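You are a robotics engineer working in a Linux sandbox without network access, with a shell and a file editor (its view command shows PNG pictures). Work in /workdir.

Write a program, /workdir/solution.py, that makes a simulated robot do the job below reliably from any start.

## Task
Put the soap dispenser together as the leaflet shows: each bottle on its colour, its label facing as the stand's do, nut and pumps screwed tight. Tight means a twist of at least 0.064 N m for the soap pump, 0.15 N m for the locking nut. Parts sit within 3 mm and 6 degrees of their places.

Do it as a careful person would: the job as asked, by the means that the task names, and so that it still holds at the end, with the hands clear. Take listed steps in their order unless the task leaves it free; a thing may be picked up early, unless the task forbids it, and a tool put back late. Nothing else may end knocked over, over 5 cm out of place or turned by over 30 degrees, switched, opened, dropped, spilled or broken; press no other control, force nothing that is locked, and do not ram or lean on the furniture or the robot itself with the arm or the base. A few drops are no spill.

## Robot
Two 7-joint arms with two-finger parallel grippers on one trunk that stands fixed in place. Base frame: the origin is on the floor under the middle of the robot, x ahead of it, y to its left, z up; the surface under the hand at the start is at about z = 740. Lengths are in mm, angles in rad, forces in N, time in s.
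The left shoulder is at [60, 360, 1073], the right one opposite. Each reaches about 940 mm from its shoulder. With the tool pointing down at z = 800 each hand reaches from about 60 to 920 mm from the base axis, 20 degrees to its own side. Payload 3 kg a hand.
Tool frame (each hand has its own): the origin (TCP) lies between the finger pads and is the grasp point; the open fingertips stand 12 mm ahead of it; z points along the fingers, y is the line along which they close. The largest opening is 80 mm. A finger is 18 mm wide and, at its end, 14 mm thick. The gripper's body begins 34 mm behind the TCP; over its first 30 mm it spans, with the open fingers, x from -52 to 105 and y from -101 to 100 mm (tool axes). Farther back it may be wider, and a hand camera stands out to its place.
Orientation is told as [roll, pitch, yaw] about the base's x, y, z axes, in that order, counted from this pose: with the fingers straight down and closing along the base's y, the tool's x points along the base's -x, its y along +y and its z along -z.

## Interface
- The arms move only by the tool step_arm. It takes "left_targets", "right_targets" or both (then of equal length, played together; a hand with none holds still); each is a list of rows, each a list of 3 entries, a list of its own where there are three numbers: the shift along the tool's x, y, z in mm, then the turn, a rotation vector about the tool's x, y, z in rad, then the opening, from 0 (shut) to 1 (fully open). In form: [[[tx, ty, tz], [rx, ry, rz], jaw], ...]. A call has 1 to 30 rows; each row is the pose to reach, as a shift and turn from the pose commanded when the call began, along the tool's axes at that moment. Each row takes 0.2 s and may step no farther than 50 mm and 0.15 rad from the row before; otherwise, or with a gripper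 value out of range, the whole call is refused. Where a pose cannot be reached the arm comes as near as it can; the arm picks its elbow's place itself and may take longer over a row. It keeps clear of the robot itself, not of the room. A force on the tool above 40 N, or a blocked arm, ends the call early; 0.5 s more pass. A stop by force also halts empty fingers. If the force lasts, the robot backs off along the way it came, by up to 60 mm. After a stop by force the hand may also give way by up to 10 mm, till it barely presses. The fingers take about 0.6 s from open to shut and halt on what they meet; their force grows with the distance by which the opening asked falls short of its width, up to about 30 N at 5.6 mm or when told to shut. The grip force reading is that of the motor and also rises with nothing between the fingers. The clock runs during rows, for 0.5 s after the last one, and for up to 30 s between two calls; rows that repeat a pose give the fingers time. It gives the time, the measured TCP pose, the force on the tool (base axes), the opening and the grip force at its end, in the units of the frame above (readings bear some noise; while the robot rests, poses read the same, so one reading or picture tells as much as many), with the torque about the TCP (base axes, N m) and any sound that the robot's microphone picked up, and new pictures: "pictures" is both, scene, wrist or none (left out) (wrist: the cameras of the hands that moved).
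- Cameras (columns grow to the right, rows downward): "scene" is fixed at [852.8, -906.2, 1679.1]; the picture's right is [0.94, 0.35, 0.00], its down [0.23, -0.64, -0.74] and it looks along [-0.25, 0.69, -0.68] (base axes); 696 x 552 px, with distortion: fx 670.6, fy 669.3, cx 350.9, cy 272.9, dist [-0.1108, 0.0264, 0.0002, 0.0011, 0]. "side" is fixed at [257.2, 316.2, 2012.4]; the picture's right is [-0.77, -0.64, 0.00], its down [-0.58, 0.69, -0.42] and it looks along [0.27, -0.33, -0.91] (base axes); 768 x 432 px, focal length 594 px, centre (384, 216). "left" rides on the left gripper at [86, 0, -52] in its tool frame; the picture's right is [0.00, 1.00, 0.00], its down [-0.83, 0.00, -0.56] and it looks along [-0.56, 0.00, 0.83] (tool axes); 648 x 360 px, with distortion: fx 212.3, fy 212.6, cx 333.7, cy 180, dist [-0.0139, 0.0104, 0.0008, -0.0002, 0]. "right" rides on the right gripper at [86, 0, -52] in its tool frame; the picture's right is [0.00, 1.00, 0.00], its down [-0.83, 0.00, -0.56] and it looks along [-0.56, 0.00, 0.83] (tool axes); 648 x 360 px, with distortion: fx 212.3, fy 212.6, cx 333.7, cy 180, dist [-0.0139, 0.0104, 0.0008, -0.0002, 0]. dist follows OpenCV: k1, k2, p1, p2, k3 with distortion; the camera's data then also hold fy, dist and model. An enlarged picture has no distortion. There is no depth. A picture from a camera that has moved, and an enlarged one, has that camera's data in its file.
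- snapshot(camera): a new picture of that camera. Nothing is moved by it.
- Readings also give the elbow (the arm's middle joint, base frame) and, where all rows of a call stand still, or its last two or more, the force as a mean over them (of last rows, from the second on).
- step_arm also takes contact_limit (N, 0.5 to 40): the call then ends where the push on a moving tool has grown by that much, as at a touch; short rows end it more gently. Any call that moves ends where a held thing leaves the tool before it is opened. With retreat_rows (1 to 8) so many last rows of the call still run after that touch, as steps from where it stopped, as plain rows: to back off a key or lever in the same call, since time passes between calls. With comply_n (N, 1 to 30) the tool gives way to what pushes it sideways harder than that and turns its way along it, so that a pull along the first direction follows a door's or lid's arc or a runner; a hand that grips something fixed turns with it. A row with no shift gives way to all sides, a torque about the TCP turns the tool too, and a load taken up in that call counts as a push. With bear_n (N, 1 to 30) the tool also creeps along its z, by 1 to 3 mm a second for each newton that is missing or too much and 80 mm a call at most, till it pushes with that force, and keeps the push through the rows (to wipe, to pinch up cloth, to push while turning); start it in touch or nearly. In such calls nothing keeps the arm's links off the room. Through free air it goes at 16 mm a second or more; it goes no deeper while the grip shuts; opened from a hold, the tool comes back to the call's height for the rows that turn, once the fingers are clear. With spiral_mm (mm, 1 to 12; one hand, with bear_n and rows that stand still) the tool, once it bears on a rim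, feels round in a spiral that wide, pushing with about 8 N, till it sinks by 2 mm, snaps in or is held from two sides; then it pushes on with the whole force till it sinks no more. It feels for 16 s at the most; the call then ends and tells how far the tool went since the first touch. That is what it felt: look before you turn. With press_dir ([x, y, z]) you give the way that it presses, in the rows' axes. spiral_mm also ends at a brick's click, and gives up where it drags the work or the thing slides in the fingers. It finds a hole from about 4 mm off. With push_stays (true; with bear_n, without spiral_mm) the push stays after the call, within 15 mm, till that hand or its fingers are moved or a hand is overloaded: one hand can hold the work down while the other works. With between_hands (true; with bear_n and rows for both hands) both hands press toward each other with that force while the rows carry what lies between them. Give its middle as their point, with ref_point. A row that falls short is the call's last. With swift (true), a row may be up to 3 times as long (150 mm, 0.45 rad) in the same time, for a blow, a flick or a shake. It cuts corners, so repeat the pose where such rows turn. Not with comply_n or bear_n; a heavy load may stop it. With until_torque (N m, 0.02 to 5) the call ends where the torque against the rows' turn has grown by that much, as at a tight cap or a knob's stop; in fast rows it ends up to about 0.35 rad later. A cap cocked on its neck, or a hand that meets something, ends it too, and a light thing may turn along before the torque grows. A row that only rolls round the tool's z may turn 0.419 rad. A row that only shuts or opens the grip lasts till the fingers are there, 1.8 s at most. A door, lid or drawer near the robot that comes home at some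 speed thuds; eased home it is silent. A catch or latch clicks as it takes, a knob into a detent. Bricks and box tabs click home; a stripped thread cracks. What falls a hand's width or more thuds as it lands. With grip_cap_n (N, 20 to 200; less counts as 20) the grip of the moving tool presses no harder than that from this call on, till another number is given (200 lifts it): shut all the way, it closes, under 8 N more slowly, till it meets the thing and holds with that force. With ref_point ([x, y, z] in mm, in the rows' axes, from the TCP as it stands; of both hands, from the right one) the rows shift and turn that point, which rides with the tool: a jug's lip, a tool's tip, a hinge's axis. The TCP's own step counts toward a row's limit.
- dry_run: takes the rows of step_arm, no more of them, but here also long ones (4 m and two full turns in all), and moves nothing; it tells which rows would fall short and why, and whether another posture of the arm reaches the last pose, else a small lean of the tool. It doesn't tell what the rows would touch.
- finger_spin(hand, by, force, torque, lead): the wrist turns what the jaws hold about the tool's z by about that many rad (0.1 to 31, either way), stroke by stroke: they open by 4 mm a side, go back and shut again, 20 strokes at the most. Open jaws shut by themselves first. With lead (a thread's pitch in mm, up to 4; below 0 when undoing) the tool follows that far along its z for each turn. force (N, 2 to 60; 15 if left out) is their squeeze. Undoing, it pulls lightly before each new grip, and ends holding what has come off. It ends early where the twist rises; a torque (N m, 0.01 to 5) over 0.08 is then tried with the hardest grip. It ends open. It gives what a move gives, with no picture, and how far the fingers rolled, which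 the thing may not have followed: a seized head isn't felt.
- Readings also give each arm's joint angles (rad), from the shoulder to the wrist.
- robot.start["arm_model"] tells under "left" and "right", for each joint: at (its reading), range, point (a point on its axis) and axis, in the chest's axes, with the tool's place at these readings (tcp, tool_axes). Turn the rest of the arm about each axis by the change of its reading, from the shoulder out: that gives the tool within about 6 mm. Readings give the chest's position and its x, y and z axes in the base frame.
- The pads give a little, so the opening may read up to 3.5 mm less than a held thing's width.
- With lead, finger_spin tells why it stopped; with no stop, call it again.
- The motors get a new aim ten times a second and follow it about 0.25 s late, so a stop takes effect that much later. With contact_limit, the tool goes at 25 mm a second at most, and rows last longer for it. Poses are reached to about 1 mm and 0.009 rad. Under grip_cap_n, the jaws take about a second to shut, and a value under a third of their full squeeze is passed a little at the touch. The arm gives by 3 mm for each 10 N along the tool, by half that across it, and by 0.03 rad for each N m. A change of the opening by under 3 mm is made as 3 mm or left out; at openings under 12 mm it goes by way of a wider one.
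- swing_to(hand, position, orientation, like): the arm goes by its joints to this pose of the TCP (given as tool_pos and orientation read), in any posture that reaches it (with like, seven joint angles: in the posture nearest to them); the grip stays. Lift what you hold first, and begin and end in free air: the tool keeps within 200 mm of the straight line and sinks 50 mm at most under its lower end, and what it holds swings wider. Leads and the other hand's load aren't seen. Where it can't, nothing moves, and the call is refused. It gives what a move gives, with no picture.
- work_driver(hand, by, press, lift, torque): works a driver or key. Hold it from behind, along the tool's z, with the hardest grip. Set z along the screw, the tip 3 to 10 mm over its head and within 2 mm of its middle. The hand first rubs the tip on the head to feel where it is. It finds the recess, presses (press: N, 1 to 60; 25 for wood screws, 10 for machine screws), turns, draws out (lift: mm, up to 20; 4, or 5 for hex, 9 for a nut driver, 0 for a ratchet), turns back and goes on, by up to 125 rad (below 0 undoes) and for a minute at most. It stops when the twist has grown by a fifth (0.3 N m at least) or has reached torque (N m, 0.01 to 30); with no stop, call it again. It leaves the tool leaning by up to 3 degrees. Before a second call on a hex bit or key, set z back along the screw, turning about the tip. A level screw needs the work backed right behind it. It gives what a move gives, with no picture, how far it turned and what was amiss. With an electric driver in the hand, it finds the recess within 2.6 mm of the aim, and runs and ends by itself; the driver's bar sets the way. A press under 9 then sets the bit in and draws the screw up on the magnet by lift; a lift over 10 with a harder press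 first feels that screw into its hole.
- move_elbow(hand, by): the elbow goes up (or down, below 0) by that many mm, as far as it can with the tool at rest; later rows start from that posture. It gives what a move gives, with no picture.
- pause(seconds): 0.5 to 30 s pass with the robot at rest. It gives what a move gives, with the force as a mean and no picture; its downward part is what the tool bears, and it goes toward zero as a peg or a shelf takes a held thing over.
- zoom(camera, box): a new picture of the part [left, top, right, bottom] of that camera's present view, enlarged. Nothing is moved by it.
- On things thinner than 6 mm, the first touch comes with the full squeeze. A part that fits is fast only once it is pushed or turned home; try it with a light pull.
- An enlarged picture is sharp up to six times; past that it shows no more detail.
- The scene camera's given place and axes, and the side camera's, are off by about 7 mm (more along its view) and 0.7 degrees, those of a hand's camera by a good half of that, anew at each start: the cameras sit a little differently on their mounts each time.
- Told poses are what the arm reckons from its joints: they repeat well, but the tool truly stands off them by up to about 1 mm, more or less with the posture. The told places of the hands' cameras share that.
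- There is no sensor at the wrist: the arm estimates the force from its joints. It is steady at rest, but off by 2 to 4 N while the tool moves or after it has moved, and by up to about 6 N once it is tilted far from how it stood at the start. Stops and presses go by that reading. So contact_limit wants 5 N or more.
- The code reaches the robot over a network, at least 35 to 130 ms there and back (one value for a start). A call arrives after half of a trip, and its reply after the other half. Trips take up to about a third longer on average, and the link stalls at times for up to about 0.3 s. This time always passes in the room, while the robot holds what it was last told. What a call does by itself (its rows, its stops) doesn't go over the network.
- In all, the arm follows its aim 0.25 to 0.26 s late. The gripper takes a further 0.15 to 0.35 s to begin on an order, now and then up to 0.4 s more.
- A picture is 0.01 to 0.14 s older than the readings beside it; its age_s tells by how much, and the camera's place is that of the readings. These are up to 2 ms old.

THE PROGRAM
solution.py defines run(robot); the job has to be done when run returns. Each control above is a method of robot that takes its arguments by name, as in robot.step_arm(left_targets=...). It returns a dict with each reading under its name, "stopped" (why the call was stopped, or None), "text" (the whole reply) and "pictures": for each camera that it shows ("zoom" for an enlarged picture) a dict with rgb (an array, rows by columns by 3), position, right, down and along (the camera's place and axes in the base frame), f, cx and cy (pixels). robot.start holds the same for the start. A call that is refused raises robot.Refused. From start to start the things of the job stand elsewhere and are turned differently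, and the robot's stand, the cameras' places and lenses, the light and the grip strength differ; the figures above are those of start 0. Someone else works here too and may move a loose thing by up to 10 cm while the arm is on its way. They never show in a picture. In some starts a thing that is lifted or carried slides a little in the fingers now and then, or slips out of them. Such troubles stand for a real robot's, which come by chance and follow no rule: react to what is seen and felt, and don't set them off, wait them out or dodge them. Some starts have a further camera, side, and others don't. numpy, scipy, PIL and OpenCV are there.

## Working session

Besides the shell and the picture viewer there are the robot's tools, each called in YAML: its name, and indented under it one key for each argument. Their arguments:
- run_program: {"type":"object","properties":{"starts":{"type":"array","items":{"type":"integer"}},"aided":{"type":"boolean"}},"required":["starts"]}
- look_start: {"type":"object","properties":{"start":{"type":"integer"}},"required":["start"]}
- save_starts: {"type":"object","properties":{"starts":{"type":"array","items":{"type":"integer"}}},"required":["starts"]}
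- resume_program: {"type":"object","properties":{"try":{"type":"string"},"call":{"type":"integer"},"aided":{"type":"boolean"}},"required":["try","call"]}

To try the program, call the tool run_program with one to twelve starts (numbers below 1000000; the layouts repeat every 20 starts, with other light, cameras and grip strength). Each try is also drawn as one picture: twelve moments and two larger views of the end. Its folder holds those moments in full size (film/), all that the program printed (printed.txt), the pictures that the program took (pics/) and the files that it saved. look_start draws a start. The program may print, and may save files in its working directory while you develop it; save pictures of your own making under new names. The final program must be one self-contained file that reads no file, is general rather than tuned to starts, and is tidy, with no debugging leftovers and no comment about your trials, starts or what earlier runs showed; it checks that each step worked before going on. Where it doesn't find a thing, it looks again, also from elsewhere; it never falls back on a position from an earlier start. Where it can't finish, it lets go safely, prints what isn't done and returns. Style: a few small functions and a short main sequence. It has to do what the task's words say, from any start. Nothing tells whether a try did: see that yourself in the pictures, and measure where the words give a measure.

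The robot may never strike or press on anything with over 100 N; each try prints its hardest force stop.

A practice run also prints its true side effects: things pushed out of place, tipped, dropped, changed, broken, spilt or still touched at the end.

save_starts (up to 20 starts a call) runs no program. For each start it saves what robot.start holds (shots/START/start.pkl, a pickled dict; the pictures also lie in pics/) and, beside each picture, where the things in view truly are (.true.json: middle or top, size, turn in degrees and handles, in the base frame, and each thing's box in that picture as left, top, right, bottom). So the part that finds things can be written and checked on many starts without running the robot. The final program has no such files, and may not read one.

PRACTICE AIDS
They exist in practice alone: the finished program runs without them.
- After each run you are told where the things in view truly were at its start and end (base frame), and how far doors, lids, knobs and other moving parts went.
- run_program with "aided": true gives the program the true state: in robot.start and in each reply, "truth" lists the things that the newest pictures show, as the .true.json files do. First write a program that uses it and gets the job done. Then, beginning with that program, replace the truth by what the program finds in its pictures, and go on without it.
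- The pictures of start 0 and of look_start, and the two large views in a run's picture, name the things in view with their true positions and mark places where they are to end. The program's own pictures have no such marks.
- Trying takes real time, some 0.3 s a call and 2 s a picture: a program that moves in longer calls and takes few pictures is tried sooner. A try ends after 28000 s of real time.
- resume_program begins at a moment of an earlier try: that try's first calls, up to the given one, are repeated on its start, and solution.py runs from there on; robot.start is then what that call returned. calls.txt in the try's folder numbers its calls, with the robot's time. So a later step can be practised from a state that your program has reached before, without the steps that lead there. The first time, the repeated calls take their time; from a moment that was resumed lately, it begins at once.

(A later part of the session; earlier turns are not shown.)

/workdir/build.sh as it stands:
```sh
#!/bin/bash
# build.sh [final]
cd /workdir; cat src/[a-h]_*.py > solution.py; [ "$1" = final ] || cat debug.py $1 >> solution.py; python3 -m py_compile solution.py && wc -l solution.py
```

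```bash
cd /workdir && cat src/g_bench.py
```

```text
# ---------------------------------------------------------------- the bench

BOARD = TABLE + 10.6
STATIONS = ((-280, 60, 410, 0), (-200, 260, 410, 0), (20, 480, 410, -1.57), (40, 170, 410, -2.97), (-10, 110, 300, -1.57))
NEAR = pose(45 * Z)


@dataclass(eq=False)
class Part:
    name: str
    shape: Shape
    heights: tuple          # over the board, at which its middle is looked for
    T: np.ndarray = None    # as last seen
    place: tuple = None     # where it belongs, in the stand's frame
    lost: bool = True
    failures: list = field(default_factory=list)    # the tool's poses in grips that failed

    @property
    def body(self):
        return self.T, self.shape.solids

    @property
    def middle(self):
        return point(self.T, self.shape.middle)

    @property
    def hull(self):
        return carry(self.T, self.shape.hull)

    @property
    def upright(self):
        """Its pose with any lean taken out."""
        return pose(self.middle, np.arctan2(self.T[1, 0], self.T[0, 0]) * Z) @ pose(np.negative(self.shape.middle))


class Bench:
    """What is known of the things on the table, and how the arms get about between them."""

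    def __init__(self, robot):
        readings = dict(robot.start)
        self.arms = [Arm(robot, readings, name) for name in ("left", "right")]
        self.board = pose((680, 0, BOARD))      # the middle of the work area, till the board is found
        self.stand, self.leaflet = Part("stand", STAND, (11,)), Part("leaflet", LEAFLET, (2,))
        self.bottles = [Part(f"{colour} bottle", shape, (10, 21, 39, 50)) for colour, shape in BOTTLES.items()]
        self.bar = Part("locking bar", BAR, (15, 4), place=(0, 0, 98.9))
        self.nut = Part("locking nut", NUT, (-2, 7, 16), place=(0, -118, 114))
        self.pumps = [Part("pump", PUMP, range(7, 100, 9)) for _ in PLACES]
        self.things = [self.stand, self.leaflet, self.bar, *self.bottles, self.nut, *self.pumps]
        self.loose = [*self.bottles, self.bar, self.nut, *self.pumps]     # in the order in which they are fitted

    def bodies(self, *but):
        return [(self.board, GROUND), (self.board, RACK.solids),
                *(thing.body for thing in self.things if not thing.lost and thing not in but)]

    def seat(self, part):
        return self.stand.T @ pose(part.place)

    def join(self, part):
        """Count a fitted part as a piece of the stand from now on."""
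        spin = turn_of(inverse(self.stand.T) @ part.upright) * (part.shape is PUMP)
        self.stand.shape = self.stand.shape.joined(part.shape, pose(part.place, spin * Z))
        self.things.remove(part)
        self.loose.remove(part)

    def travel(self, arm, T, q, *but):
        """Swing the arm to a pose in free air, with the other arm out of the way."""
        other = self.arms[arm is self.arms[0]]
        if T is not arm.park:
            self.park(other)
        if arm.T[2, 3] < CLEAR - 20:
            self.rise(arm, 0, *but)
        for via in detour(arm, q, self.bodies(*but) + other.bodies()):
            arm.swing(arm.chain.forward(via[None])[0][0], via)
        arm.swing(T, q)

    def park(self, arm):
        if length(arm.T[:3, 3] - arm.park[:3, 3]) > 20:
            self.travel(arm, arm.park, arm.chain.solve(arm.park[None])[0][0])

    def hover(self, arm, T, q, *but):
        self.travel(arm, *way_up(arm, T, q, self.bodies(*but)), *but)

    def rise(self, arm, height, *but):
        if height:
            arm.move(pose(height * Z) @ arm.aim, 15)
        arm.move(way_up(arm, arm.aim, arm.joints, self.bodies(*but))[0])

    def visit(self, arm, eyes, yaws):
        """Bring the camera, with the tool pointing down, to the first of these places that it can; tells if it did."""
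        tools = pose(eyes, np.multiply.outer(yaws, Z)) @ DOWN @ pose(-arm.camera[:3, 3])
        cost, q = reaching(arm, tools, hand_risk(tools, arm.width, self.bodies()), self.bodies())
        for i in np.flatnonzero(cost < 6)[:1]:
            self.travel(arm, tools[i], q[i])
            return True
        return False

    def stations(self):
        """Bring the cameras to places all round the table; yields the arm, and whether it is high up."""
        for arm in self.arms:
            for x, y, z, yaw in STATIONS:
                if self.visit(arm, carry(self.board, grid((x, x - 50, x - 100), y * arm.side, z)), yaw * arm.side):
                    yield arm, z > 400

    def look_round(self, centre):
        arm, views = self.arms[int(centre[1] < 0)], []
        for yaw in arm.side * np.array([0.8, -0.45, -1.7, -2.95, -4.2]):
            eyes = centre * (1, 1, 0) + carry(spun(Z, yaw), grid((-200, -140, -80, -30), 0, BOARD + 370))
            if self.visit(arm, eyes, yaw):
                views += [*arm.overview(), arm.look(centre[None], 130)]
        return views

    def look_from_front(self, part):
        arm = min(self.arms, key=lambda arm: length(arm.T[:3, 3] - part.middle))
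        return [arm.look(part.hull)] if self.visit(arm, part.middle + grid(-200, 0, (210, 260)), 0) else []

    def find_board(self):
        for arm, _ in self.stations():
            evidence = Evidence(arm.overview(), [])
            T = guesses(WORKPLACE, evidence, grid(np.arange(400, 950, 4), np.arange(-400, 400, 4), BOARD + 11), 2)[0]
            if evidence.of(WORKPLACE, T) > 0.2:
                return T
        raise Mishap("the stand isn't to be seen")

    def survey(self):
        """Find the stand and set the cameras true by it; gives views of the whole table."""
        for arm in self.arms:
            arm.mount = pose()
        self.board, views, pads = self.find_board(), [], []
        for arm, high in self.stations():
            views += arm.overview(tiled=high)
            pads.append(arm.look_at_pads())
        wide = [view for view in views if view.wide]
        T, share = calibrate(self.board, wide, self.arms, 4, 12)
        if share < 0.4:
            raise Mishap("the stand isn't seen clearly")
        for arm in self.arms:
            zero_on_pads(arm, [view for view in pads if view.arm is arm])
        self.board, _ = calibrate(T, wide, self.arms, 0.01, 2)
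        self.stand.T, self.stand.lost = self.board, False
        return views

    def spot(self, thing, views, reach=np.inf):
        """Look for a thing in the views, within reach of where it was; tells whether it is there."""
        step, others = {LEAFLET: 12, BAR: 4, NUT: 7}.get(thing.shape, 9), self.bodies(thing)
        heights = thing.heights if thing.T is None or thing.shape.flat else range(-2, 145, 9)
        spots = carry(self.board, grid(np.arange(120 if thing is self.leaflet else -430, 300, step), np.arange(-600, 600, step), heights))
        if thing.T is not None:
            spots = spots[length((spots - thing.middle)[:, :2]) < reach]
            spots = spots[abs(distance(spots, others) - 30) < 29]
        T, score = find(thing.shape, views, spots, others, thing.T) if len(spots) else (None, -1)
        if score > 0.08:
            thing.T, thing.lost = self.grounded(thing, T), False
        return not thing.lost

    def spot_at_seat(self, thing, views):
        """Tells whether a thing is at its seat, where others hide much of it."""
        if thing.place:
            T, share = fit(thing.shape, self.seat(thing) @ pose(3 * Z), views, self.bodies(thing))
            if share > thing.shape.crisp + 0.1:
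                thing.T, thing.lost = T, False
        return not thing.lost

    def grounded(self, thing, T):
        """A pose raised out of the ground; the stand's is set right on it."""
        gap = distance(carry(T, thing.shape.hull), [(self.board, GROUND)]).min()
        return pose(-gap * Z) @ T if gap < 0 or thing is self.stand else T

    def turn_right(self, thing, views):
        """Settle which way round a thing stands; tells how sure that is."""
        thing.T, sure = orient(thing.shape, thing.T, views, self.bodies(thing))
        return sure

    def take_stock(self):
        """Find everything and give each part its place; of the pumps, those that are easier to get at come first."""
        views = self.survey()
        for thing in self.things[1:]:
            self.spot(thing, views)
        for thing in [thing for thing in self.loose if not thing.lost and self.turn_right(thing, views) < 0.3]:
            self.search(thing)
        evidence, paint = Evidence(views, []), grid((0, 6, 11), (-8, 0, 8), 11)
        places = max(permutations(PLACES), key=lambda places: sum(
            evidence.at(colour, carry(self.stand.T, paint + y * Y)).sum() for colour, y in zip(HUES, places)))
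        self.loose[-3:] = sorted(self.pumps, key=lambda pump: BLOCKED if pump.lost else access(pump, self.bodies(pump), self.arms))
        for bottle, y, pump, neck in zip(self.bottles, places, self.loose[-3:], PLACES):
            bottle.place, pump.place = (0, y, 10.4), (0, neck, 41.4)
        return True

    def search(self, thing):
        """Look for a thing round where it was last seen, then all over the table; tells how sure its way round is."""
        thing.lost = True
        views = [] if thing.T is None else self.look_round(thing.middle.clip(None, (np.inf, np.inf, BOARD + 60)))
        if not (views and (self.spot(thing, views, 200) or self.spot_at_seat(thing, views))):
            views = [view for arm, high in self.stations() for view in arm.overview(tiled=high)]
            if not self.spot(thing, views):
                self.stand.lost = True
                raise Mishap(f"the {thing.name} isn't to be seen")
        return self.turn_right(thing, views)

    def find_lost(self):
        for thing in self.things:
            if thing.lost:
                self.search(thing)

    def refit(self, part, views):
        """Correct a part's pose by the close views that have it in sight; it is lost if the last doesn't show it there."""
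        shape, others = part.shape, self.bodies(part)
        views = [view for view in views if view.has_in_sight(shape, part.T, others)]
        if views:
            T, share = fit(shape, part.T, views, others, (3, 3, 1.5, 0.06, 0.06, 0.08))
            if part.T[2, 2] > 0.99:
                plumb, plumb_share = fit(shape, part.upright, views, others, (3, 3, 0.2, 1e-4, 1e-4, 0.08))
                T = plumb if plumb_share > share - 0.08 or part is self.stand else T
            part.lost = shown(shape, T, views[-1:], others) < shape.crisp
            if part.lost:
                raise Mishap(f"the {part.name} isn't where it was")
            part.T = self.grounded(part, T)

    def check_stand(self, arm):
        self.refit(self.stand, [arm.look(self.stand.hull)])
```

```bash
cd /workdir && cat src/h_work.py
```

```text
# ---------------------------------------------------------------- taking and putting

def close_in(bench, arm, part, tool_at, q):
    """Bring the open hand round a part, looking at it on the way; tool_at gives the tool's pose for where the part is.

    Gives the views, or nothing if they show that there is no room for the hand.
    """
    bench.hover(arm, NEAR @ tool_at(), q)
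    views = [arm.look(part.hull)]
    bench.refit(part, views)
    arm.move(NEAR @ tool_at(), 10)
    views.append(arm.look(part.hull))
    bench.refit(part, views)
    tool = tool_at()
    if hand_risk(tool[None], arm.opening, bench.bodies(part))[0] > BLOCKED + 50:
        return bench.rise(arm, 0)
    arm.lower(tool, 5)
    if arm.short_of(tool):
        raise Mishap(f"the hand met something on its way to the {part.name}")
    return views


def take(bench, part, arm, grip):
    """Shut the hand on the part that it stands round, and lift it."""
    held = inverse(grip.holding(inverse(part.T) @ arm.T))
    arm.set_jaws(0)
    if arm.width < 0.8 or abs(arm.width - grip.width) > (4.5 if grip.firm else 12):
        raise Mishap(f"the fingers didn't get hold of the {part.name}")
    arm.load = held, part.shape.solids
    bench.rise(arm, 95 if part.shape is PUMP and part.T[2, 2] > 0.7 else 45, part)


def check_load(bench, part, arm):
    """See how the part sits in the fingers now; tells whether it can still be there."""
    shape, tool, held, others = part.shape, arm.T, arm.load[0], bench.bodies(part)
    part.T = tool @ held
    view = arm.look(part.hull)
    if not view.has_in_sight(shape, part.T, others):
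        return True

    def slid(step):
        return pose(step[..., :3], step[..., 3:]) @ held

    (small, small_share), (wide, wide_share) = (
        align(shape, [view], lambda step, view: (tool @ slid(step), view.T), slack, spreads, others) for slack, spreads in (
            ((0.7, 0.5, 0.7, 0.003, 0.003, 0.003), (1, 0.7, 0.5, 0.4, 0.4)),
            ((1.5, 0.5, 1.5, 0.01, 0.08, 0.01), (4, 3, 2, 2, 1.4, 1, 0.7, 0.5, 0.4, 0.4))))
    now, clear = slid(wide if wide_share > small_share + 0.04 else small), max(small_share, wide_share) > 0.8 * shape.crisp
    if clear and length(carry(tool @ now, shape.hull) - part.hull).max() > 1.5:
        part.T, arm.load = tool @ now, (now, shape.solids)
    return clear


def put(bench, part, arm, goal, q, fitting):
    """Set the held part down at the goal, let go and look at it. A goal on the stand goes with the stand."""
    on_stand = inverse(bench.stand.T) @ goal

    def tool_at_goal():
        if not check_load(bench, part, arm) and fitting or arm.width < 0.8:
            raise Mishap(f"the {part.name} has slipped")
        if fitting:
            bench.check_stand(arm)
        return bench.stand.T @ on_stand @ inverse(arm.load[0])

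    above = pose(105 * Z) if fitting and part.shape is PUMP else NEAR
    bench.hover(arm, above @ goal @ inverse(arm.load[0]), q, part)
    arm.move(above @ tool_at_goal(), 12)
    tool = tool_at_goal()
    arm.lower(pose((-2.5 if fitting else -7) * Z) @ tool, 3.5)
    if fitting and arm.T[2, 3] > tool[2, 3] + 3.2:
        tool = tool_at_goal()
        arm.step([(0 * Z, 0 * Z, 0)] * 3, bear_n=8, spiral_mm=4, press_dir=(-arm.T[2, :3]).tolist())
        if arm.T[2, 3] > tool[2, 3] + 3.2:
            bench.stand.lost = True
            raise Mishap(f"the {part.name} doesn't go in")
    part.T, arm.load = arm.T @ arm.load[0], None
    arm.set_jaws(parting(part, arm.width, fitting))
    withdraw(bench, part, arm)
    if fitting:
        bench.check_stand(arm)


def back_off(bench, arm):
    """Take the open hand a little away from a part. If it catches on it, it goes back and opens wider."""
    there = arm.aim
    for _ in range(3):
        arm.move(way_out(arm, bench.bodies()), 10)
        if arm.read("contact_force")[2] > -11:
            return arm.move(pose(20 * Z) @ arm.aim)
        arm.move(there, 5)
        arm.set_jaws(arm.opening + 6)
    raise Mishap("the hand is caught")


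def withdraw(bench, part, arm):
    """Leave a part, looking at it on the way."""
    back_off(bench, arm)
    views = [arm.look(part.hull)]
    bench.rise(arm, 0)
    views.append(arm.look(part.hull))
    bench.refit(part, views)
    T, sure = orient(part.shape, part.T, views, bench.bodies(part))
    if sure > 0.6 and part.shape is not NUT:
        part.T = T


def recover(bench, part, arm, origin, q):
    """After a mishap, put back what the hand still holds and leave it empty in free air."""
    arm.set_jaws(arm.opening)
    if arm.load and arm.width > 0.8:
        try:
            bench.rise(arm, max(0, CLEAR - 20 - carry(arm.T @ arm.load[0], part.shape.hull)[:, 2].min()), part)
            return put(bench, part, arm, origin, q, False)
        except Mishap:
            if arm.load:
                arm.feel(pose(-200 * Z) @ arm.T, 7)
    if arm.load:
        part.T, arm.load = arm.T @ arm.load[0], None
    arm.set_jaws(max(arm.opening, arm.width + 9 * (arm.opening == 0)))
    bench.rise(arm, np.clip(CLEAR - arm.T[2, 3], 0, 45))


def shift(bench, part, goals, fitting):
    """Move a part to the handiest of the goals; tells whether there was a way to try."""
    move = plan_move(part, goals, bench.bodies(part), bench.arms, fitting)
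    if move:
        arm, grip, origin = move.arm, move.grip, part.T
        arm.set_jaws(grip.opening, grip_cap_n=200)
        try:
            if close_in(bench, arm, part, lambda: part.T @ grip.taking, move.postures[0]):
                origin = part.T
                take(bench, part, arm, grip)
                put(bench, part, arm, move.goal, move.postures[1], fitting)
        except Mishap:
            part.failures.append(origin @ grip.taking)
            recover(bench, part, arm, origin, move.postures[0])
            part.lost = True
            raise
    return bool(move)


def set_out(bench, part):
    """Move a part to an open place or, if the hand can't get at it, one of the loose parts near it."""
    for thing in sorted(bench.loose, key=lambda thing: length(thing.middle - part.middle)):
        for tilt in np.radians({PUMP: [90], BAR: [0], NUT: [0, 105, 180]}.get(thing.shape, [0, 90])):
            if length(thing.middle - part.middle) < 220 and shift(
                    bench, thing, resting_places(thing, bench.board, bench.bodies(thing), tilt), False):
                return
    bench.search(part)


def sits_at(part, goals, play=0.0):
    """Whether a part is at one of the goals, or at most by the play below it. A thread leaves no doubt sideways."""
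    ends, leeway = (np.array([part.shape.middle]), (8, 8, 3.5)) if part.shape in THREADS else (part.shape.hull, 3.5)
    off = carry(part.T, ends) - carry(goals, ends)
    off[..., 2] -= off[..., 2].clip(-play, 0)
    return not part.lost and part.T[2, 2] > 0.99 and length(off / leeway).mean(1).min() < 1


def bring(bench, part, goals, play=0.0):
    """Make one move that brings a part nearer to one of the goals; tells whether it is there."""
    if not sits_at(part, bench.seat(part) @ goals, play) and not shift(bench, part, bench.seat(part) @ goals, True):
        set_out(bench, part)
    return sits_at(part, bench.seat(part) @ goals, play)


# ---------------------------------------------------------------- screwing

@dataclass
class Thread:
    turns: int
    stroke: float       # how far the hand goes back for a new grip
    height: float       # of the tool on the part
    width: float
    passing: float      # the opening at which the pads pass all of the part
    squeeze: float      # N
    tight: float        # N m, with a margin over what is asked


THREADS = {NUT: Thread(6, 1.5 * np.pi, 13.3, 24, 38, 200, 0.35), PUMP: Thread(2, np.pi, 89.5, 30, 52, 20, 0.12)}
TRAVEL = 6      # how far a nut or a pump goes down its thread
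OVERTURN = 0.33     # how far past its whole turns a pump ends up
WRIST = 2.4     # how far the wrist is turned from the middle of its range


def aim_nozzle(arm, angle):
    """Ease a pump off its thread, spin it clockwise and set it back: it ends up pointing the way it is set on."""
    rest, goal = arm.aim[2, 3], wrapped(arm.wound + angle)
    arm.play(arm.rolling(-0.1, -3) + arm.rolling(-0.4, -3))
    if arm.T[2, 3] < rest + 1.5:
        arm.play(arm.rolling(-0.3))
    if arm.T[2, 3] > rest + 1.5:
        arm.play(arm.rolling(0, -4))
        arm.play(arm.rolling(goal - arm.wound))
    arm.play(arm.rolling(0, arm.aim[2, 3] - rest))


def check_hold(arm, thread):
    if abs(arm.width - thread.width) > 3:
        raise Mishap("the fingers have lost their hold")


def run_down(arm, thread, lowest):
    """Turn the held part in quick strokes till just short of the thread's end, or till it hardly turns twice running."""
    whole, stops = 2 * np.pi * thread.turns, 0
    left = whole - 0.15
    while left > 0.05 and stops < 2:
        if WRIST - arm.wound < min(left, 0.8):
            arm.regrip(thread.stroke)
        check_hold(arm, thread)
        before, stroke = arm.wound, min(left, WRIST + 0.2 - arm.wound)
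        advance = np.clip(arm.aim[2, 3] - lowest, 0, TRAVEL * stroke / whole)
        stopped = arm.step(arm.rolling(stroke, advance), until_torque=0.25)
        turned = arm.wound - before if stopped else stroke
        left, stops = left - turned, stops + 1 if stopped and turned < 0.6 else 0


def tighten_nut(arm, thread, lowest):
    """Take the nut as deep as the bar allows and twist it home; tells whether it bore the torque twice."""
    arm.set_jaws(thread.width + 10)
    arm.play(arm.rolling(min(0, -arm.wound)))
    centre, borne = (*arm.aim[:2, 3], lowest), 0
    for _ in range(5):
        arm.move(pose(centre - arm.aim[:3, 3]) @ arm.aim)
        if (borne := borne + arm.spin(np.pi, thread.tight)) == 2:
            return True
    return False


def tighten_pump(arm, thread):
    """Twist the pump by small steps till the torque rises, and let go; tells whether the torque let go of was enough."""
    readings = [arm.twist]
    while arm.twist - min(readings[-8:]) < thread.tight + 0.07 and len(readings) < 24:
        if arm.wound > WRIST + (0.3 if len(readings) > 1 else -0.7):
            arm.regrip(np.pi)
        check_hold(arm, thread)
        arm.play(arm.rolling(0.06))
        readings.append(arm.twist)
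    arm.set_jaws(thread.width + 14)
    return readings[-1] - arm.twist > thread.tight


def screw_home(arm, part, thread, lowest):
    for attempt in range(4):
        if attempt % 2 == 0:
            run_down(arm, thread, lowest)
        if tighten_nut(arm, thread, lowest) if part.shape is NUT else tighten_pump(arm, thread):
            return
        arm.set_jaws(0)
    raise Mishap(f"the {part.name} doesn't get tight")


def plan_screwing(bench, part, thread):
    """The best arm to screw a part, its tool's pose in the part's frame, and its posture."""
    holds = pose(thread.height * Z) @ attitudes(ROUND[::2], 180)
    tools, options = part.upright @ holds, []
    for arm in bench.arms:
        cost, q = reaching(arm, tools, hand_risk(tools, thread.passing, bench.bodies()) + shunning(part, tools), bench.bodies())
        cost += 0.3 * arm.chain.wound(q) + length(arm.T[:3, 3] - part.middle) / 300
        options.append((cost.min(), arm, holds[cost.argmin()], q[cost.argmin()]))
    return min(options, key=lambda option: option[0])[1:]


def open_up(bench, arm, opening):
    """Roll the hand round the part it has let go of to where it has most room, and open it that wide."""
    rolls = -np.sign(arm.wound) * np.radians(ROUND[:12])
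    cost = hand_risk(arm.aim @ spun(Z, rolls), opening, bench.bodies()) + abs(rolls) / 4
    arm.play(arm.rolling(rolls[cost.argmin()]))
    arm.set_jaws(opening)


def screw(bench, part):
    """Screw down a nut or a pump that rests on its thread; tells whether it is tight and at its seat."""
    thread, seat = THREADS[part.shape], bench.seat(part)
    arm, hold, q = plan_screwing(bench, part, thread)
    arm.set_jaws(thread.passing, grip_cap_n=thread.squeeze)

    def tool_at():
        return pose(max(0, (seat - part.upright)[2, 3]) * Z) @ part.upright @ hold

    try:
        if not (views := close_in(bench, arm, part, tool_at, q)):
            raise Mishap(f"there is no room for the hand at the {part.name}")
        arm.set_jaws(0)
        if part.shape is PUMP and part.T[2, 3] > seat[2, 3] + TRAVEL / 2:
            bench.turn_right(part, views)
            aim_nozzle(arm, turn_of(inverse(seat) @ part.upright)[2] - OVERTURN)
        screw_home(arm, part, thread, seat[2, 3] + thread.height)
        part.T = seat
        open_up(bench, arm, thread.passing)
    except Mishap:
        part.failures.append(tool_at())
        arm.set_jaws(thread.passing - 4)
        back_off(bench, arm)
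        raise
    withdraw(bench, part, arm)
    return sits_at(part, seat @ attitudes(ROUND))


# ---------------------------------------------------------------- the job

def make_way(bench, part):
    """Set a part out now if those that are fitted before it would bar the way to it; tells whether it is free."""
    bench.find_lost()
    earlier = bench.loose[:bench.loose.index(part)]
    bare = bench.bodies(part, *earlier)
    later = access(part, bare + [(bench.seat(other), other.shape.solids) for other in earlier], bench.arms)
    if later < 12 or later < min(access(part, bare, bench.arms) + 5, BLOCKED):
        return True
    set_out(bench, part)
    return False


def install(bench, part):
    """Take the next step in fitting a part; tells whether it is done."""
    bench.find_lost()
    if part.shape in THREADS:
        return bring(bench, part, pose(TRAVEL * Z) @ attitudes(ROUND), TRAVEL) and screw(bench, part)
    if part.shape is BAR:
        return bring(bench, part, attitudes((0, 180)))
    return (bring(bench, part, attitudes(0))
            and (bench.turn_right(part, bench.look_from_front(part)) > 0.3 or bench.search(part) > 0.3)
            and sits_at(part, bench.seat(part)[None]))


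def persist(name, tries, step, *arguments):
    """Repeat a step till it tells that it is done."""
    trouble = "it takes too many moves"
    for _ in range(tries):
        try:
            if step(*arguments):
                return
        except Mishap as mishap:
            trouble = mishap
    raise Mishap(f"at the {name}: {trouble}")


def run(robot):
    bench = Bench(robot)
    try:
        persist("first look", 3, bench.take_stock)
        for part in bench.loose[1:]:
            with suppress(Mishap):
                persist(part.name, 6, make_way, bench, part)
        for part in list(bench.loose):
            persist(part.name, 16, install, bench, part)
            bench.join(part)
        print("The dispenser is assembled.")
    except Mishap as mishap:
        print(f"Stopped {mishap}. Not fitted: {', '.join(part.name for part in bench.loose)}.")
    for arm in bench.arms:
        with suppress(Mishap):
            bench.park(arm)
```

```bash
cd /workdir && cat debug.py drop.py drop1.py t30.py rv.py sm.py
```

```text
# ================= development only
import time as _time, traceback as _tb, pickle as _pk, sys as _sys
np.set_printoptions(suppress=True, linewidth=250, precision=1)
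_S = dict(t=0, n=0, truth=[], views=[], bench=None)
_F = open('log.txt', 'w')
def _log(*a): print(f"{_S['t']:.0f}", *a, file=_F, flush=True)
def _d(A, B, mid=(0, 0, 0)): return f"d{point(B, mid) - point(A, mid)} r{np.degrees(turn_of(B @ inverse(A)))}"
def _p(T, mid=(0, 0, 0)): return f"{point(T, mid)} tilt{np.degrees(np.arccos(T[2, 2].clip(-1, 1))):.0f} yaw{np.degrees(np.arctan2(T[1, 0], T[0, 0])):.0f}"
def _tr(part):
    key = part.name.split()[0] if 'bottle' in part.name else part.name.split()[-1]
    c = [t for t in _S['truth'] if key in t['name']]
    if not c or part.T is None: return ''
    t = min(c, key=lambda t: length(part.middle - t['centre']))
    return f"TRUE {t['centre']} y{t['yaw']:.0f} t{t['tilt']:.0f}"
_call = Arm.call
def call(self, control, **k):
    try: r = _call(self, control, **k)
    except Mishap as e: _log('REFUSED', control, str(e)[:300]); raise
    _S['t'] = r.get('time_s', _S['t']); _S['n'] += 1
    if control == 'zoom': _S['truth'] = r.get('truth', [])
    else:
        extra = [l[:200] for l in r['text'].split('\n') if not l.startswith(('left_', 'right_', 'chest', 'time')) and 'joints allow' not in l]
        o = {a: b for a, b in k.items() if a in ('contact_limit', 'until_torque', 'spiral_mm')}
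        _log(' .', _S['n'], self.name[0], control[:5], len(k.get(self.name + '_targets', [])), *o, self.T[:3, 3], 'e', self.T[:3, 3] - ((self.aim @ pose(*k[self.name + '_targets'][-1][:2]))[:3, 3] if control == 'step_arm' else k.get('position', self.T[:3, 3])), 'F', self.read('contact_force'), 'Tz', self.read('torque')[2], 'w', self.width, 'g%.0f' % self.read('finger_force'), 'j7 %.1f' % self.joints[6], *extra)
    return r
Arm.call = call
_vi = View.__init__
def vi(self, picture, arm, wide):
    _vi(self, picture, arm, wide); self.n = len(_S['views'])
    _S['views'].append(dict({k: v for k, v in picture.items() if k != 'rgb'}, hand=arm.name, wide=wide, tool=arm.T, width=arm.width, truth=_S['truth'], call=_S['n'],
                            things=[(t.T, t.lost or t not in _S['bench'].things) for t in _S['all']], stand=(_S['bench'].stand.T, _S['bench'].stand.shape.solids, _S['bench'].stand.shape.edges), load=arm.load and arm.load[0]))
View.__init__ = vi
_mi = Mishap.__init__
def mi(self, *a): _mi(self, *a); _log('MISHAP', *a)
Mishap.__init__ = mi
def _wrap(owner, name, after=None, before=None):
    f = owner[name] if isinstance(owner, dict) else getattr(owner, name)
    def g(*a, **k):
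        b = before(*a) if before else None; t = _time.process_time()
        r = f(*a, **k); _S['cpu'] = _time.process_time() - t
        if after: after(r, b, *a)
        return r
    owner.__setitem__(name, g) if isinstance(owner, dict) else setattr(owner, name, g)
_G = globals()
_wrap(Bench, '__init__', lambda r, b, s, robot: _S.update(bench=s, all=s.things[1:]))
_wrap(_G, 'align', lambda r, b, *a: _S.update(share=round(float(r[1]), 2), step=r[0], hist=_S.get('hist', [])[-4:] + [(r[0], round(float(r[1]), 2))]))
_wrap(_G, 'find', lambda r, b, *a: _S.update(score=round(float(r[1]), 2)))
_wrap(_G, 'calibrate', lambda r, b, T, v, arms, *a: _log('calibrate', _p(r[0]), _d(T, r[0]), round(r[1], 2), [a.mount[:3, 3] for a in arms], len(v)))
_wrap(_G, 'zero_on_pads', lambda r, b, *a: _log('pads', np.round(_S['step'], 2).tolist(), _S['share']))
_wrap(Bench, 'spot', lambda r, b, s, t, *a: _log('spot', t.name, r, _S['score'], t.T is not None and _p(t.T, t.shape.middle), 'cpu %.1f' % _S['cpu']))
_wrap(_G, 'orient', lambda r, b, sh, T, *a: _log('orient', _p(r[0], sh.middle), 'sure %.2f' % r[1]))
_wrap(Bench, 'search', None, lambda s, t: _log('SEARCH', t.name))
_wrap(_G, 'plan_move', lambda m, b, p, g, bo, ar, fit_: _log('plan', p.name, 'fit' if fit_ else 'stage', len(g), 'cpu %.1f' % _S['cpu'], m and f"{m.arm.name} w{m.grip.width:.0f} tilt{np.degrees(np.arccos(-(p.T @ m.grip.taking)[2, 2])):.0f}>{np.degrees(np.arccos(-(m.goal @ m.grip.T)[2, 2].clip(-1,1))):.0f} off{m.grip.off * (1, 1, 1, 57, 57, 57)} cost {m.cost:.1f} to {_p(m.goal, p.shape.middle)}"))
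_rf = Bench.refit
def rf(s, p, v):
    T = p.T
    try: _rf(s, p, v)
    finally: _log('refit', _sys._getframe(1).f_code.co_name, p.name, 'v', [x.n for x in v], 'share', _S['share'], _p(p.T, p.shape.middle), _d(T, p.T, p.shape.middle), _tr(p))
Bench.refit = rf
_wrap(_G, 'check_load', lambda v, b, s, p, a: _log('inhand', p.name, 'v', len(_S['views']) - 1, 'share', _S['hist'][-2][1], _S['share'], _S['hist'][-1][0] * (1, 1, 1, 57, 57, 57), 'kept' if b is a.load else 'UPDATED', _p(p.T, p.shape.middle), _tr(p)), lambda s, p, a: a.load)
_wrap(Bench, 'spot_at_seat', lambda r, b, s, t, *a: _log('atseat', t.name, r, _S['share']))
for _n in ('tighten_nut', 'tighten_pump'): _wrap(_G, _n, lambda r, b, *a: _log('TIGHTEN', r))
_wrap(_G, 'screw', lambda r, b, s, p: _log('screwed', p.name, r, _tr(p)))
_wrap(_G, 'install', lambda r, b, s, p: (_log('INSTALL', p.name, r), _dump()))
def _dump():
    b = _S['bench']; _pk.dump(dict(views=_S['views'], stand=b.board, mounts={a.name: a.mount for a in b.arms}), open('V.pkl', 'wb'))
_run = run
def run(robot):
    try: _run(robot)
    except Exception: _log(_tb.format_exc()); print(_tb.format_exc()[-100:])
    _dump(); print('t', _S['t'], 'calls', _S['n'], 'mishaps', open('log.txt').read().count('MISHAP'))

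# ---- dev: let the bar go once, part way along its carry
_hover = Bench.hover
def hover(s, arm, T, q, *but):
    if but and but[0] is s.bar and arm.load and s.loose[0] is s.bar and not _S.get('dropped'):
        _S['dropped'] = True
        f = 0.68 + 0.32 * (int(s.arms[0].lens['rgb'].sum()) % 100) / 100
        T2, q2 = way_up(arm, T, q, s.bodies(*but))
        qm = arm.joints + f * (q2 - arm.joints)
        arm.swing(arm.chain.forward(qm[None])[0][0], qm)
        arm.set_jaws(58); arm.set_jaws(0); arm.look(s.stand.hull, 150)
        _log('DROP', f, arm.T[:3, 3] - s.stand.T[:3, 3], _tr(s.bar)); print('DROP', f, arm.T[:3, 3] - s.stand.T[:3, 3], _tr(s.bar))
        raise Mishap('the held thing left the tool')
    return _hover(s, arm, T, q, *but)
Bench.hover = hover
_persist = persist
def persist(name, tries, *a): return _persist(name, 5 if 'bar' in name else tries, *a)

# ---- dev: let the bar go once, part way along its carry
_hover = Bench.hover
def hover(s, arm, T, q, *but):
    if but and but[0] is s.bar and arm.load and s.loose[0] is s.bar and not _S.get('dropped'):
        _S['dropped'] = True
        f = 0.68 + 0.32 * (int(s.arms[0].lens['rgb'].sum()) % 100) / 100
        T2, q2 = way_up(arm, T, q, s.bodies(*but))
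        qm = arm.joints + f * (q2 - arm.joints)
        arm.swing(arm.chain.forward(qm[None])[0][0], qm)
        arm.set_jaws(58); arm.set_jaws(0); arm.look(s.stand.hull, 150)
        _log('DROP', f, arm.T[:3, 3] - s.stand.T[:3, 3], _tr(s.bar)); print('DROP', f, arm.T[:3, 3] - s.stand.T[:3, 3], _tr(s.bar))
        raise Mishap('the held thing left the tool')
    return _hover(s, arm, T, q, *but)
Bench.hover = hover
_persist = persist
def persist(name, tries, *a): return _persist(name, 5 if 'bar' in name else tries, *a)

_search = Bench.search
def search(s, t):
    try: return _search(s, t)
    finally:
        if _S.get('dropped'): raise SystemError
Bench.search = search
from rv import *
import re
def load(n):
    r=Run(n);L=open(f'runs/{n}/log.txt').read().split('\n');i=[k for k,l in enumerate(L) if ' DROP ' in l][0]
    m=re.search(r'TRUE (\[.*\]) y(\S+) t(\S+)',L[i]);c,y,t=np.array(eval(m[1])),float(m[2]),float(m[3])
    call=int([l for l in L[:i] if ' . ' in l][-1].split()[2]);first=[k for k,d in enumerate(r.D['views']) if d['call']>call][0]
    ids=[first+1]
    while ids[-1]+1<r.n and len(ids)<10 and r.D['views'][ids[-1]+1]['wide']==(len(ids)%2==0): ids.append(ids[-1]+1)
    return r,ids,c,y,t
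def one(n):
    r,ids,c,y,t=load(n);V=[r[i] for i in ids];others=r.bodies(ids[0],1)
    b=Bench.__new__(Bench);b.board=r.S;b.leaflet=None;b.bodies=lambda *a:others
    b.stand=Part('stand',STAND,());b.stand.T=V[0].d['stand'][0]
    p=Part('bar',BAR,(15,4),r.things(ids[0])[1],(0,0,98.9));t0=time.process_time();S={}
    def f(*a): T,s=_find(*a);S['s']=s;return T,s
    sys.modules['rv'].find=f
    ok=b.spot(p,V,200);seat=False
    if not ok: seat=ok=b.spot_at_seat(p,V)
    sure=b.turn_right(p,V)
    print(n[:3],n[9:],len(V),ok,seat,'s%.2f sure%.2f'%(S['s'],sure),'err',(point(p.T,(0,0,7.5))-c).round(1),'tilt %.0f/%.0f'%(np.degrees(np.arccos(p.T[2,2].clip(-1,1))),t),'share %.2f'%shown(BAR,p.T,V,others),'seat %.2f'%fit(BAR,b.seat(p)@pose(3*Z),V,others)[1],'cpu%.0f'%(time.process_time()-t0),flush=True)
_find=find
N=[os.path.basename(d) for d in sorted(glob.glob('runs/029_*')+glob.glob('runs/030_*'))]
if __name__=='__main__':
    from multiprocessing import Pool
    Pool(2).map(one,N,1)
"""replay views of a run"""
import os
os.environ['OPENBLAS_NUM_THREADS']='1'
import time,sys,pickle,glob
from mont import mont
for f in sorted(glob.glob('/workdir/src/[a-h]_*.py')): exec(compile(open(f).read(),f,'exec'))
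np.set_printoptions(suppress=True,linewidth=200,precision=2)
SH=[LEAFLET,BAR,*BOTTLES.values(),NUT,PUMP,PUMP,PUMP]
class FA:
    def __init__(s,m,d): s.mount,s.d,s.T=m,d,d["tool"]
    def bodies(s): return [(s.d['tool'],HAND+fingers(s.d['width']))]
class Run:
    def __init__(s,n):
        s.D=pickle.load(open(f'runs/{n}/V.pkl','rb'));s.F=sorted(glob.glob(f'runs/{n}/pics/*_zoom.png'),key=lambda f:int(os.path.basename(f).split('_')[0]));s.S=s.D['stand'];s.n=len(s.D['views'])
    def __getitem__(s,i):
        d=s.D['views'][i];v=View(dict(d,rgb=cv2.imread(s.F[i])[:,:,::-1].copy()),FA(s.D['mounts'][d['hand']],d),d['wide']);v.d=d;return v
    def things(s,i): return [t for t,l in s.D['views'][min(i,s.n-1)]['things']]
    def bodies(s,i,*but): return [(s.S,GROUND),(s.S,RACK.solids)]+[s.D['views'][i].get('stand',(s.S,STAND.solids))[:2]]*('stand' not in but)+[(T,SH[j].solids) for j,(T,l) in enumerate(s.D['views'][i]['things']) if not l and j not in but]
def draw(v,items=(),about=None,half=80,out=300):
    k=out/max(v.rgb.shape);a=cv2.resize(v.rgb[:,:,::-1],None,fx=k,fy=k,interpolation=cv2.INTER_AREA);o=np.zeros(2)+(k-1)/2
    if about is not None:
        l=point(inverse(v.T),about);u=v.project(l)
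        k=out/(2*half*v.f/l[2]);o=out/2-k*u
        a=cv2.warpAffine(v.rgb[:,:,::-1],np.array([[k,0,o[0]],[0,k,o[1]]]),(out,out),flags=cv2.INTER_CUBIC)
    eye=v.T[:3,3]
    for sh,T in items:
        P=carry(T,sh.contour(point(inverse(T),eye))[0]);ok=first_hit(eye,P-eye,[(t,s.solids) for s,t in items]+list(v.hand))>1
        for p in v.project(carry(inverse(v.T),P[ok])):
            if v.shows(p): cv2.circle(a,tuple(np.round((p*k+o)*8).astype(int)),5,(0,0,255),-1,cv2.LINE_AA,3)
    return a
import sys,re,glob
for d in sorted(glob.glob(f'runs/{sys.argv[1]}*')):
    o=d.split('start')[1]+':'
    for l in open(d+'/log.txt'):
        l=l.replace('locking ','').replace(' bottle','');w=l.split()
        if len(w)<2: continue
        if len(sys.argv)>2 and w[0].isdigit() and int(w[0])>int(sys.argv[2]): break
        if w[1]=='plan' and w[7]!='None': o+=f" {w[0]}{w[2][:2]}{'>' if w[3]=='fit' else '~'}{w[7][0]}{w[8][1:]}"
        if w[1]=='MISHAP':
            m=l.split('MISHAP')[1];k=[b for a,b in(('left the tool','SLIP'),("where it was",'MOVED'),('has slipped','slid'),('met something','MET'),('get hold','NOHOLD'),('go in','NOTIN'),('get tight','NOTTIGHT'),('be seen','UNSEEN')) if a in m]
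            o+=f" !{w[0]}"+(k[0] if k else '('+m.strip()[:70]+')')
        if w[1]=='TIGHTEN': o+=' T' if w[2]=='True' else ' t-'
        if w[1]=='INSTALL' and w[3]=='True': o+='.'
        if 'Traceback' in l: o+=' CRASH'
    print(o)
```

```bash
cd /workdir && mkdir -p bak/src_barexp && cp src/*.py bak/src_barexp/ && cp bak/src_029/*.py src/ && ./build.sh
```

```text
1634 solution.py
```

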